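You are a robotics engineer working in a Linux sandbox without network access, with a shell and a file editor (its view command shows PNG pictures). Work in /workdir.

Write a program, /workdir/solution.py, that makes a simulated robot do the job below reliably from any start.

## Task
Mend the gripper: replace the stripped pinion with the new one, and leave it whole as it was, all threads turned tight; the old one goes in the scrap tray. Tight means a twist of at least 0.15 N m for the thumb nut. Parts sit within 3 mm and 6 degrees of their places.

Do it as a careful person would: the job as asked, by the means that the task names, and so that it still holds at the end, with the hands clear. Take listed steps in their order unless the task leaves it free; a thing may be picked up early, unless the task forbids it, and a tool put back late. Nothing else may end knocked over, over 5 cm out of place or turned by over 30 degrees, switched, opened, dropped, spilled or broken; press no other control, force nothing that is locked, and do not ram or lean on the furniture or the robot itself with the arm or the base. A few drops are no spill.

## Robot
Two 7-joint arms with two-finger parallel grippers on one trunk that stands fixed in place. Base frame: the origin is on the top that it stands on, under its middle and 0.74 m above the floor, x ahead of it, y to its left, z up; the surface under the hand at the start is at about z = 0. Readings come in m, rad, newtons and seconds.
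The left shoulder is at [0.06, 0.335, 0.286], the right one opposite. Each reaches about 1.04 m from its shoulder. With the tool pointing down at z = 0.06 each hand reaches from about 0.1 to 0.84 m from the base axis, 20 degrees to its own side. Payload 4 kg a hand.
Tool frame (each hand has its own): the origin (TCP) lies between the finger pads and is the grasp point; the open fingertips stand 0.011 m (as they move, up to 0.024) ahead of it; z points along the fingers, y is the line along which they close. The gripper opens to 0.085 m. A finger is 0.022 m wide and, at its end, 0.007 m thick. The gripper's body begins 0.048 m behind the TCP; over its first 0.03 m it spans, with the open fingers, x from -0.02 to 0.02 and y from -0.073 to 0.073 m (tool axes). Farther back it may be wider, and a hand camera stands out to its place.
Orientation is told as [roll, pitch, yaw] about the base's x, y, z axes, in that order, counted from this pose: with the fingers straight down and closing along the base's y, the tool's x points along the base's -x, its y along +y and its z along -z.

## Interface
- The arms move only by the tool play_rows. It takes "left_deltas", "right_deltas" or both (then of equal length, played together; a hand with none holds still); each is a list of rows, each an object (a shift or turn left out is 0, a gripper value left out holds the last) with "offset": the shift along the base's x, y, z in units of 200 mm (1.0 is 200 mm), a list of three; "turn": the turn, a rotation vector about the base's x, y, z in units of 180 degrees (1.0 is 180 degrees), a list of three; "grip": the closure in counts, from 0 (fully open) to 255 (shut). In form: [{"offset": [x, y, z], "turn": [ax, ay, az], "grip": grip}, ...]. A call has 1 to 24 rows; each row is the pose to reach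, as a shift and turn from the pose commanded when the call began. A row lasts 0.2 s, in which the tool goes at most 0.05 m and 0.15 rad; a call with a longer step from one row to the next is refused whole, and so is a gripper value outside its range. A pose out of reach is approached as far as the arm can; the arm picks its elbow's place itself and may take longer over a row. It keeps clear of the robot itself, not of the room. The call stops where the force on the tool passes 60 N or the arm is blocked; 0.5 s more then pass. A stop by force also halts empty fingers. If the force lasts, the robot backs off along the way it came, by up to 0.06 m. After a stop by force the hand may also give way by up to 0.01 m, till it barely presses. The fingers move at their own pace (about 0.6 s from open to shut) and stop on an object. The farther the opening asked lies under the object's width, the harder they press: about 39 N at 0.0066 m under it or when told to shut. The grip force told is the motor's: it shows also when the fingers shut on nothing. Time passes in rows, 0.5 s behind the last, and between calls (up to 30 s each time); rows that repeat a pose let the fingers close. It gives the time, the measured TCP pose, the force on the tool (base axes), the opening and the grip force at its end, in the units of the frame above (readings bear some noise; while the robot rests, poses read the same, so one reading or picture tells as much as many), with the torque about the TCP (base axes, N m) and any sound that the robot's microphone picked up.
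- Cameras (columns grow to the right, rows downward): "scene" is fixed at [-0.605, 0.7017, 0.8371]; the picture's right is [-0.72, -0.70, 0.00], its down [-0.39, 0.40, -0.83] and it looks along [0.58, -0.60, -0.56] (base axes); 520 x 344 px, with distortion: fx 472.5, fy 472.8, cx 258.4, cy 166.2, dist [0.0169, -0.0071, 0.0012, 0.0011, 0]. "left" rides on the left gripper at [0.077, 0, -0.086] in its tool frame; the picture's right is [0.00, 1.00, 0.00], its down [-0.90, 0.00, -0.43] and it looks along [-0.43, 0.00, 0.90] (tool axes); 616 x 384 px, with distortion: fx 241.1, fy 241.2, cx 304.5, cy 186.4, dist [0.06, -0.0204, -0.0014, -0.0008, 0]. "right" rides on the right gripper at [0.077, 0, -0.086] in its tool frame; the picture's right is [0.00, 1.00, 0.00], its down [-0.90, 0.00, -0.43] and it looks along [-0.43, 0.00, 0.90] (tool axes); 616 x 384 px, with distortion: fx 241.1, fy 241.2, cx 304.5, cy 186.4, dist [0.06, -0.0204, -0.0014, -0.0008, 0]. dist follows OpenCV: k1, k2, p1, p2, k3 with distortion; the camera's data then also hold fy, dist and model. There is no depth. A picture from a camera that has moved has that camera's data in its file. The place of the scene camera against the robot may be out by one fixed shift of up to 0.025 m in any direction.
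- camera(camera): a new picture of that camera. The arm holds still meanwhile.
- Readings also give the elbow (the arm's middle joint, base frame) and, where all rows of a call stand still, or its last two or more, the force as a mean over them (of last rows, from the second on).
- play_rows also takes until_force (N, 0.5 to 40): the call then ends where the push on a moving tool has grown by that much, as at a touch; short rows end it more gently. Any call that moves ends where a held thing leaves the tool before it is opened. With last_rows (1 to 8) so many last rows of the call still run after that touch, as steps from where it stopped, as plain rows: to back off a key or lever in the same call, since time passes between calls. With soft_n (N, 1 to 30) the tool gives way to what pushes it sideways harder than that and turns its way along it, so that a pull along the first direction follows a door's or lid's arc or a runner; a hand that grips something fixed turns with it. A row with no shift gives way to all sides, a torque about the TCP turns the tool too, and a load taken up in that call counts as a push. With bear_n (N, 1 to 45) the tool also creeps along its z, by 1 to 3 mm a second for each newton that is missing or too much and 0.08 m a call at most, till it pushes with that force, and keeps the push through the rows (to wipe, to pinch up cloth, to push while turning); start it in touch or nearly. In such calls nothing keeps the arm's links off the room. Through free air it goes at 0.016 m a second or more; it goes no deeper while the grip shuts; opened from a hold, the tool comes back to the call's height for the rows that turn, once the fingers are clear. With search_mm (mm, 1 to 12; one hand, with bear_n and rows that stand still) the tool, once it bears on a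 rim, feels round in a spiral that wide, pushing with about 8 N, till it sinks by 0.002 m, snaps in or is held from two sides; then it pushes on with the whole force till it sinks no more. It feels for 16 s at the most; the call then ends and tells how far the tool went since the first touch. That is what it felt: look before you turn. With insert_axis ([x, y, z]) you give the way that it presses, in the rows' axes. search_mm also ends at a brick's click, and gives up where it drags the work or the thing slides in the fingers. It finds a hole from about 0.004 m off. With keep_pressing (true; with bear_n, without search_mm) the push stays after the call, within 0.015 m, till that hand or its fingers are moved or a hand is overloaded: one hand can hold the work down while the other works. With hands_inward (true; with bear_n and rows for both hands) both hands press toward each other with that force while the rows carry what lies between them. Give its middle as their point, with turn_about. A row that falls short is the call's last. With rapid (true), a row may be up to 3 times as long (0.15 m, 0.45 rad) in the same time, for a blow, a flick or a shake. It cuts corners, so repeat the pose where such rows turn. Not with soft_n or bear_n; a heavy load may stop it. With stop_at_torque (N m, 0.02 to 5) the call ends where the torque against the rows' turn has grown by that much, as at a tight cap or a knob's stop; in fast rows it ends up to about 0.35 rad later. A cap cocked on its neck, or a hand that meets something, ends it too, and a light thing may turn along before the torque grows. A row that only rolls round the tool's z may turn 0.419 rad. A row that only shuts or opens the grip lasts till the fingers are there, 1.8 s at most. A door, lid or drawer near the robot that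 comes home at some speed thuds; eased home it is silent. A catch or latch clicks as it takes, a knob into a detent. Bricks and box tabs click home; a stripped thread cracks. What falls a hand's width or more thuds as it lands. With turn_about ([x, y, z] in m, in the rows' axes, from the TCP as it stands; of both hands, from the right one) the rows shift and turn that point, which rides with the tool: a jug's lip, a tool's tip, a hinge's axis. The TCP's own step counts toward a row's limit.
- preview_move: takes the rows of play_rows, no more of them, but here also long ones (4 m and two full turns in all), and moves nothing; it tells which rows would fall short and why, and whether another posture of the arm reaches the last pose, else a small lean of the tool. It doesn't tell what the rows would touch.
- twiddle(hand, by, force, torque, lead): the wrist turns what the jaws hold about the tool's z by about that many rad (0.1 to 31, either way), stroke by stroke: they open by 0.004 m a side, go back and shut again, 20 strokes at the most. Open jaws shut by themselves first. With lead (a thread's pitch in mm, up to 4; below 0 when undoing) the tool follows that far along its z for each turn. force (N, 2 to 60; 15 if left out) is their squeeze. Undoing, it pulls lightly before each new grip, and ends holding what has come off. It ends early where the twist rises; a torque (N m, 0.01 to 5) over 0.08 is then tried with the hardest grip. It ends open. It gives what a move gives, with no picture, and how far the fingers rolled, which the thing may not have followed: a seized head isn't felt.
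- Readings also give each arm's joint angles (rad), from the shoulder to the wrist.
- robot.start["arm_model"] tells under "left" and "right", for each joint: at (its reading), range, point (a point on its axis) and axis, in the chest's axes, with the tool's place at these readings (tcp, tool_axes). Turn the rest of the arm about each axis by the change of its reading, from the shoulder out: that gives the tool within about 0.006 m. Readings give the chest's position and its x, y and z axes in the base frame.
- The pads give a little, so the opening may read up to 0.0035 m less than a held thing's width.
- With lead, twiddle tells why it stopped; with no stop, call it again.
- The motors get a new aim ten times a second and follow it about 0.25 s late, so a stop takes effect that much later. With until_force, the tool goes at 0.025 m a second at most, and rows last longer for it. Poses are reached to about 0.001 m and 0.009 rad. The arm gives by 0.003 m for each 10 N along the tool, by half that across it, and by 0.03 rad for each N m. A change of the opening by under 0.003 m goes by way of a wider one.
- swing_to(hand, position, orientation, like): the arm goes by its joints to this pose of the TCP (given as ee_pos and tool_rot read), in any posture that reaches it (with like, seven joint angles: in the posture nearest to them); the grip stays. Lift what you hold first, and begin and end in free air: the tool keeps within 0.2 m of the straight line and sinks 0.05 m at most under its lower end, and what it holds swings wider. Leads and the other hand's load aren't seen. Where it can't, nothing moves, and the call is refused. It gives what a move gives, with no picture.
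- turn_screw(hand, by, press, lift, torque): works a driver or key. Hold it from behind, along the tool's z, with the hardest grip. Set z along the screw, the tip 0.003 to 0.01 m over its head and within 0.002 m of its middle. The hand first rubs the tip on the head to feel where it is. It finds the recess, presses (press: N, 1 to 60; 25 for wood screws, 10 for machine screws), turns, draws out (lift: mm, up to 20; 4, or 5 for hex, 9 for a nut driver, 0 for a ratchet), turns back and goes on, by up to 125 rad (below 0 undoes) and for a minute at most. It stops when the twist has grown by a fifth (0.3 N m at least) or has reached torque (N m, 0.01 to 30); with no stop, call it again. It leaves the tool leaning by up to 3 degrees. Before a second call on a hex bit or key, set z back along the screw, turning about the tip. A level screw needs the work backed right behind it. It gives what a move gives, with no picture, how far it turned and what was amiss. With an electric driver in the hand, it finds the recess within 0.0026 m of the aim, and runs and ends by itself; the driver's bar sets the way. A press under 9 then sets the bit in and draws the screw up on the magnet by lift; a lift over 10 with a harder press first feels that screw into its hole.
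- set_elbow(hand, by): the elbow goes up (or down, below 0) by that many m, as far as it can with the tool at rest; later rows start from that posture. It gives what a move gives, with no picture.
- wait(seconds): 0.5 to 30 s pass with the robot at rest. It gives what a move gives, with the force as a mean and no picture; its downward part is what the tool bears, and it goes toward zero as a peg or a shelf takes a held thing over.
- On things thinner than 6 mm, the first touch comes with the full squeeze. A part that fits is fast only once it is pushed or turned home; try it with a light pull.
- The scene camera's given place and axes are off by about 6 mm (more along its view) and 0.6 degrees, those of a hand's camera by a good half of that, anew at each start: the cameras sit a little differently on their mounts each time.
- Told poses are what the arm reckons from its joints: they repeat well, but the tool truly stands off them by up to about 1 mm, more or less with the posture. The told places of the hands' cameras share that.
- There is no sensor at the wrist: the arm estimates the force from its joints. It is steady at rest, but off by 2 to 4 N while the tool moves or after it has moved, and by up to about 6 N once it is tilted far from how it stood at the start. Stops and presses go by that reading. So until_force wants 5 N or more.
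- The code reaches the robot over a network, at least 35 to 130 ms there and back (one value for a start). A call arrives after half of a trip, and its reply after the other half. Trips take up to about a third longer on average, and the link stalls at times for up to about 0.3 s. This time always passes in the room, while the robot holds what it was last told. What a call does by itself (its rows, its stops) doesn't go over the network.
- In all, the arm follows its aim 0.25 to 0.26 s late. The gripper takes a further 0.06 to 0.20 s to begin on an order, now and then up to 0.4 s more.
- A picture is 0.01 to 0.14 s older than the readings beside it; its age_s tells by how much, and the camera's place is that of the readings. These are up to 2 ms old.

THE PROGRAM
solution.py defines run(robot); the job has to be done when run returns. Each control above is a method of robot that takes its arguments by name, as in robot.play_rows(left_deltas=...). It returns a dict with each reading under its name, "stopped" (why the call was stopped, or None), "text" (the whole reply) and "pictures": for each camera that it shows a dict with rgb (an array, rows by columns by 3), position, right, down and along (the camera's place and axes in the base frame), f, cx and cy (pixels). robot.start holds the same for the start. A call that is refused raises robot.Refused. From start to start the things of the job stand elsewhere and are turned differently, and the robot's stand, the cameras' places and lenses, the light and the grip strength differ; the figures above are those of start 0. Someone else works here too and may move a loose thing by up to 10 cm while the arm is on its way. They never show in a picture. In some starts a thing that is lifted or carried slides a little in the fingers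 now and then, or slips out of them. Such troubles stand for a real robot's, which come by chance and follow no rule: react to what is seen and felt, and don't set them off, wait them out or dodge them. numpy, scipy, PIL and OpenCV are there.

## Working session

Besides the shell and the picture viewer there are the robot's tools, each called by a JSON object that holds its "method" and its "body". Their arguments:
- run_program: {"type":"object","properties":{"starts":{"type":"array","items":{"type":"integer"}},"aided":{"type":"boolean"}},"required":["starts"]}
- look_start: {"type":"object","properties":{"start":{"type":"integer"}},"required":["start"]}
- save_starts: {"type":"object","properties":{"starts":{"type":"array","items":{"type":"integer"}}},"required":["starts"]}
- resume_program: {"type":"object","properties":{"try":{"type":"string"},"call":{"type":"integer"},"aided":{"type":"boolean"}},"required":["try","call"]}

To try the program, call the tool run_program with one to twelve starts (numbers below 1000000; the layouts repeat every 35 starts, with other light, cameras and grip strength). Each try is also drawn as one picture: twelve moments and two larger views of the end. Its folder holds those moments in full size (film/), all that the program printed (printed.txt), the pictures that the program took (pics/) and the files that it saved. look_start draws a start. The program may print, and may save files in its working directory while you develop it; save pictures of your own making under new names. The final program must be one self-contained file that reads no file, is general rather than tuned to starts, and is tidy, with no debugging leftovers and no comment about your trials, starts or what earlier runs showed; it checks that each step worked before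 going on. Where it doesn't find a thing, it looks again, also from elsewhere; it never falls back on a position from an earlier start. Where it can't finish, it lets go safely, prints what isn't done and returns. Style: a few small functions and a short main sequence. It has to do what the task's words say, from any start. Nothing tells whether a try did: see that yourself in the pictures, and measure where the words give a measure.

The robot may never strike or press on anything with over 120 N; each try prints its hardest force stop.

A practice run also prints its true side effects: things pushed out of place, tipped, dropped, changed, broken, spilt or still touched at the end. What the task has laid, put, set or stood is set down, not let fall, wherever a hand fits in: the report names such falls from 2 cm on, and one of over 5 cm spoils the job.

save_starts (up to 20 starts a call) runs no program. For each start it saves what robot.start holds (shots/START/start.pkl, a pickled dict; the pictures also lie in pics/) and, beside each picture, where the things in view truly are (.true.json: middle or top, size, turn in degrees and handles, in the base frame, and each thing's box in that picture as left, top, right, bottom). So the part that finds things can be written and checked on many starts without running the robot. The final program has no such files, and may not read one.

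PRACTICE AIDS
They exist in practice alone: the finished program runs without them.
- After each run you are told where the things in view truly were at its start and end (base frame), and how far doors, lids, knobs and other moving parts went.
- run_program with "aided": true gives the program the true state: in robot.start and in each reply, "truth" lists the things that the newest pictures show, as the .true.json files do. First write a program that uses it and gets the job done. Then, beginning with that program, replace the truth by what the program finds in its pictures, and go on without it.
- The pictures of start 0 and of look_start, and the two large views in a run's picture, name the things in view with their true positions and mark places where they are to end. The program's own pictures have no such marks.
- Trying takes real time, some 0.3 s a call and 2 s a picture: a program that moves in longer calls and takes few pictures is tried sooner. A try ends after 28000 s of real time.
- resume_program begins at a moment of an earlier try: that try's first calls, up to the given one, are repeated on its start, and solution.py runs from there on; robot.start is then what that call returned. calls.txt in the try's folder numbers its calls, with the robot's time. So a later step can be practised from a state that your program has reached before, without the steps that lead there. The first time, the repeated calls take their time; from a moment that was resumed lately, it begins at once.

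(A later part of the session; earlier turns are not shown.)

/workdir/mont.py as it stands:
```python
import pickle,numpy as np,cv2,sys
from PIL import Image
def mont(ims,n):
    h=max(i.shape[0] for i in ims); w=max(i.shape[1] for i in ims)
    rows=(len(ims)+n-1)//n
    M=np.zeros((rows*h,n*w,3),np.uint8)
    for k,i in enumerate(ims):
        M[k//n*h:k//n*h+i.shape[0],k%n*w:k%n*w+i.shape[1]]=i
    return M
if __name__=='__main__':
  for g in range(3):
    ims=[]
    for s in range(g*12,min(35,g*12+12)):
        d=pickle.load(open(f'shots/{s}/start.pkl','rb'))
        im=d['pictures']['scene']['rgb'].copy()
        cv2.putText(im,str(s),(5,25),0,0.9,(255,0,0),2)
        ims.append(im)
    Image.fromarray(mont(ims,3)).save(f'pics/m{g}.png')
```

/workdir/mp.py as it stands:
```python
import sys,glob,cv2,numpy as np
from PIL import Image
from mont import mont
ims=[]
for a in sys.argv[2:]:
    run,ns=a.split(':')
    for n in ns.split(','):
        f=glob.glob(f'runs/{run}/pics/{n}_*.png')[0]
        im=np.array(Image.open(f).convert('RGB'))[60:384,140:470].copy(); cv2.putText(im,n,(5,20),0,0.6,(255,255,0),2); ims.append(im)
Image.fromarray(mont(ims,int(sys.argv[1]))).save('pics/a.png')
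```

```bash
cd /workdir && ls runs/075_start1099/pics/*.png | xargs -n1 basename | tr '\n' ' '; echo; ls runs/075_start1104/pics/*.png | xargs -n1 basename | tr '\n' ' '; echo; sed -n 1690,1855p solution.py
```

```text
000_left.png 000_right.png 000_scene.png 001_right.png 002_left.png 003_scene.png 008_right.png 011_left.png 013_right.png 016_left.png 017_scene.png 027_left.png 031_left.png 051_left.png 054_left.png 059_left.png 158_left.png 168_left.png 173_left.png 190_left.png 193_left.png 197_left.png 286_left.png 297_left.png 301_left.png 314_left.png 318_left.png 340_right.png 342_right.png 349_right.png 356_right.png 370_left.png 374_left.png 377_left.png 384_left.png 392_left.png 396_left.png 398_left.png 405_left.png 414_left.png 418_left.png 420_left.png 427_left.png 506_left.png 510_left.png 552_left.png 556_left.png 558_left.png 566_left.png 644_left.png 648_left.png 684_left.png 687_left.png 
000_left.png 000_right.png 000_scene.png 001_left.png 002_right.png 003_scene.png 010_left.png 013_right.png 015_left.png 018_right.png 019_scene.png 028_left.png 033_left.png 053_left.png 056_left.png 061_left.png 161_left.png 172_left.png 176_left.png 193_left.png 196_left.png 200_left.png 290_left.png 300_left.png 304_left.png 318_left.png 322_left.png 345_right.png 347_right.png 354_right.png 361_right.png 372_left.png 376_left.png 378_left.png 385_left.png 396_left.png 400_left.png 402_left.png 409_left.png 417_left.png 421_left.png 423_left.png 431_left.png 510_left.png 514_left.png 544_left.png 548_left.png 550_left.png 557_left.png 635_left.png 639_left.png 669_left.png 672_left.png 
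    for torque in 5 * [2 * TIGHT] + 11 * [1.4 * TIGHT]:
        stops += "torque" in wrench(arm, nut, tool, 1.1, stop_at_torque=torque)
        if stops == 3:
            return bench.withdraw(arm)
    raise Setback(f"the {nut.name} does not get tight")


# ------------------------------------------------------------------ the cover and the pinions

def lift_out(bench, thing, opening):
    arm = bench.inspect()
    hold = hold_of(thing, bench.end)
    tool = seat_of(bench.room, thing).pose @ hold.tool
    arm.open(opening)
    bench.hover(arm, tool, 0.04)
    bench.pick(arm, hold, tool)
    return arm


def remove_cover(bench):
    if COVER.name in bench.fitted:
        bench.put_aside(lift_out(bench, COVER, 0.052))


def tray_site(room):
    return Site(upright(room.places[TRAY.name].p + TRAY_FLOOR * Z), ANY_TURN)


def take_old_pinion(bench):
    """Get the old pinion into a hand that reaches the tray, by way of the table if need be."""
    room, tray = bench.room, tray_site(bench.room)
    if OLD_PINION.name in bench.fitted:
        arm = lift_out(bench, OLD_PINION, 0.028)
        direct = ease(room, tray, [(arm.hand, arm.held)])[0][0] + detour(room, arm.hand, arm.pose.p, tray.pose.p)
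        if direct < EASY:
            return arm
        onward = {plans(room, OLD_PINION, site, [tray])[0].cost: site
                  for site in resting_places(room, OLD_PINION, arm.hand, 8)}
        if direct < min(onward):
            return arm
        bench.put_aside(arm, [site for cost, site in onward.items() if cost < min(onward) + 0.3])
    return bench.fetch(OLD_PINION, [tray])[0]


def scrap_pinion(bench):
    arm = take_old_pinion(bench)
    for _ in range(4):
        pose = ease(bench.room, tray_site(bench.room), [(arm.hand, arm.held)])[0][1]
        bench.use(arm.hand).travel((pose @ arm.held.tool).shifted(CARRY * Z))
        if bench.sight(arm, TRAY) < 0.02:
            pose = upright(tray_site(bench.room).pose.p, pose.yaw)
            bench.set_down(arm, pose)
            return confirm(bench, arm.look(), OLD_PINION, pose)
    raise Setback("the tray could not be made out")


def bring(bench, thing):
    """Take a part in the working hand, by way of a place in its reach if need be."""
    def onward(site):
        return plans(room, thing, site, [seat_of(room, thing)], **limits)[0].cost

    bench.inspect()
    room, limits = bench.room, dict(tilts=[0.0], hands=[bench.fitter])
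    for _ in range(2):
        source = site_of(thing, bench.places[thing.name])
        direct = onward(source)
        if direct > 1.4 * EASY:
            stages = [site for site in resting_places(room, thing, bench.fitter) if onward(site) < direct - 0.1]
            if stages and min(plans(room, thing, source, stages), key=cost_of).cost < direct - 0.3:
                bench.set_down(*bench.fetch(thing, stages))
    return bench.fetch(thing, [seat_of(room, thing)], **limits)


def wriggles(arm, thing):
    """Ever stronger ways to coax a part into its seat, each after it was felt not to have gone in."""
    yield
    yield arm.play([arm.pose] * 4, bear_n=8)
    for angle in (0.1, 0.2) if thing is NEW_PINION else ():
        yield arm.play([arm.pose.turned(angle * k * Z) for k in (0.5, 1, 0.5, 0, -0.5, -1, -0.5, 0)], bear_n=6)
    yield arm.play([arm.pose] * 3, bear_n=8, search_mm=3)


def insert(bench, thing, opening, slack):
    """Fit a part, which counts as in once it is less than `slack` short of its seat."""
    if thing.name in bench.fitted:
        return
    arm, seat = bring(bench, thing)
    tool = seat @ arm.held.tool
    bench.hover(arm, tool, CARRY - thing.seat[2])
    if thing is NEW_PINION:
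        check_in_hand(arm.view, arm.held)
    arm.move(tool.shifted(0.022 * Z))
    for _ in wriggles(arm, thing):
        short = arm.feel(arm.pose.shifted((tool.p[2] - 0.008 - arm.pose.p[2]) * Z)) - 0.008
        if short < slack:
            arm.move(arm.pose.shifted(0.0008 * Z))
            bench.fitted.add(thing.name)
            return bench.let_go(arm, opening)
    raise Setback(f"the {thing.name} does not go in")


def square_up(bench):
    """Turn the gripper back if the work has turned it, by an end of the cover: at its neck a finger could jam."""
    arm = bench.inspect()
    place = bench.places[GRIPPER.name]
    turn = wrapped(bench.first_yaw - place.yaw)
    if abs(turn) > 0.4:
        hold = hold_of(COVER, bench.end).tool.shifted(np.add(COVER.seat, 0.032 * spin(bench.end * Z) @ X))
        arm.open(COVER.grip.opening)
        bench.hover(arm, place @ hold, 0.04)
        arm.feel(place @ hold)
        arm.shut_on(COVER)
        bench.places[GRIPPER.name] = place.turned(turn * Z)
        arm.move(place.turned(turn * Z) @ hold, turn_pace=0.05)
        bench.let_go(arm, COVER.grip.opening)


def finish(bench):
    arm = bench.inspect()
    arm.move(arm.perch(arm.pose))


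# ------------------------------------------------------------------ the job

STEPS = [("look over the table", Bench.survey),
         *[(f"take off the {nut.name}", unscrew, nut) for nut in NUTS],
         ("take off the cover", remove_cover),
         ("put the old pinion in the scrap tray", scrap_pinion),
         ("fit the new pinion", insert, NEW_PINION, 0.028, 0.003),
         ("put the cover back", insert, COVER, 0.052, 0.007),
         *[(f"screw the {nut.name} tight", tighten, nut) for nut in NUTS],
         ("leave the gripper facing as it did", square_up),
         ("look at the work", finish)]


def attempt(bench, step, *arguments, tries=7):
    """Do a step, and after a setback tidy up and begin it again. Tells whether it was done."""
    for count in range(tries):
        try:
            if count:
                bench.tidy()
            step(bench, *arguments)
            return True
        except Setback as setback:
            print("Setback:", setback)
    return False


def give_up(bench):
    """Let go safely: put a held part aside, or failing that lower it until it rests."""
    bench.room.astray.clear()
    attempt(bench, Bench.tidy, tries=2)
    for arm in bench.arms.values():
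        with suppress(Setback):
            if arm.held and any(arm.feel(arm.pose.shifted(-0.1 * Z)) > 0.003 for _ in range(4)):
                bench.let_go(arm, arm.opening + 0.012)


def run(robot):
    bench = Bench(robot)
    for index, (name, step, *arguments) in enumerate(STEPS):
        if not attempt(bench, step, *arguments):
            give_up(bench)
            print("Not done:", "; ".join(name for name, *_ in STEPS[index:]))
            return
    print("The gripper is mended.")
```

View /workdir/runs/075_start1099/film.png

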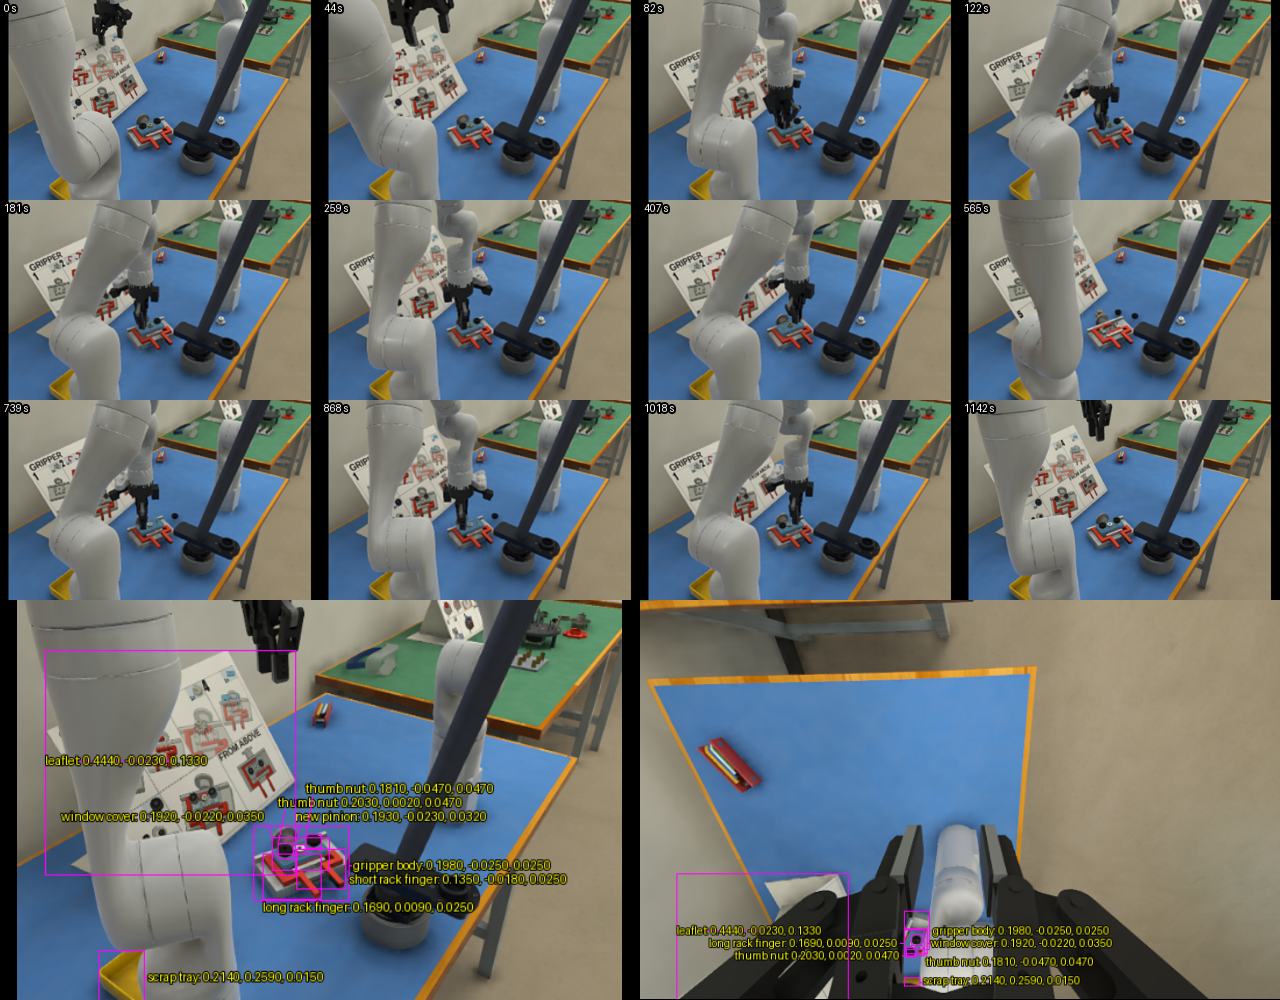

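View /workdir/runs/075_start1104/film.png

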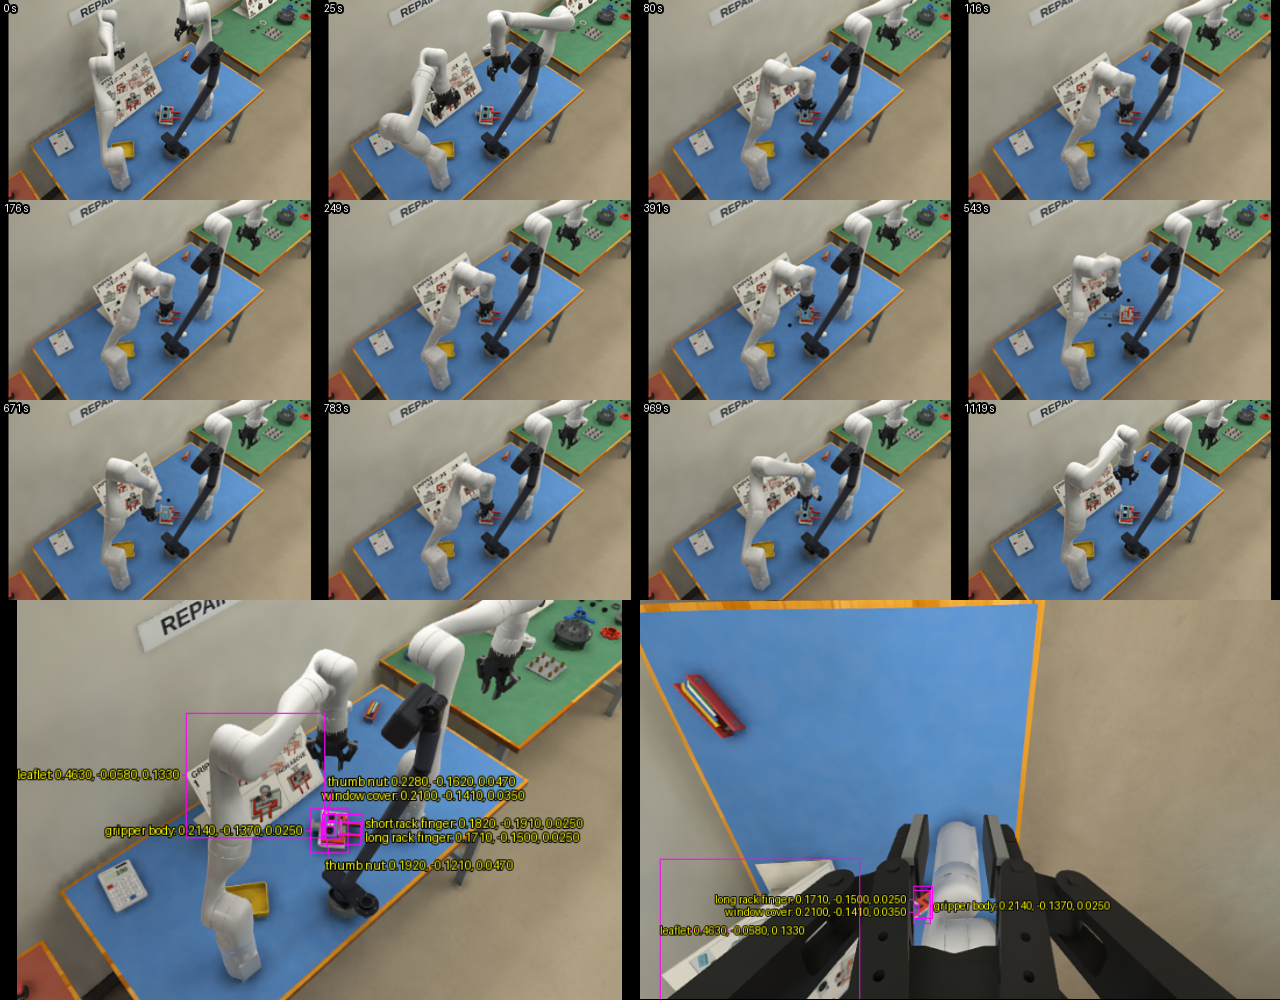

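```bash
cd /workdir && python3 mp.py 4 075_start1099:301,314,318,687 075_start1104:304,318,322,672
```

```text
(no output)
```

View /workdir/pics/a.png

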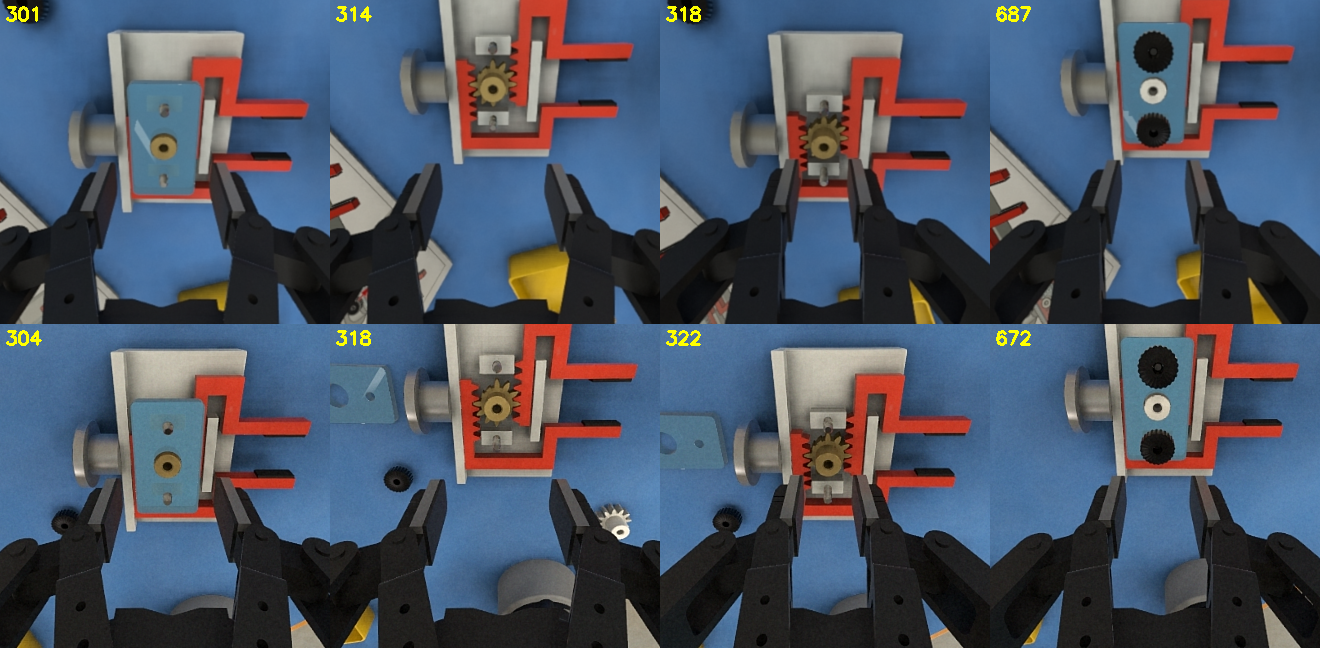

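```bash
cd /workdir && python3 mp.py 4 075_start1099:340,342,349,356 075_start1104:345,347,354,361
```

```text
(no output)
```

View /workdir/pics/a.png

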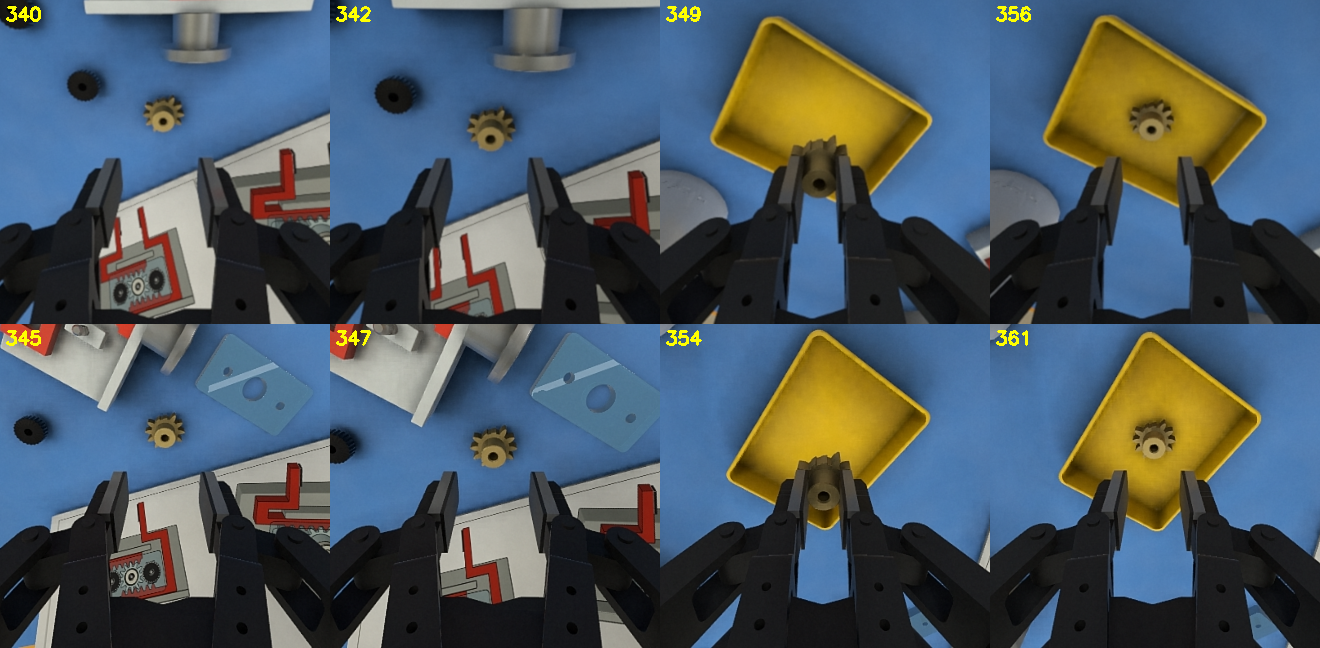

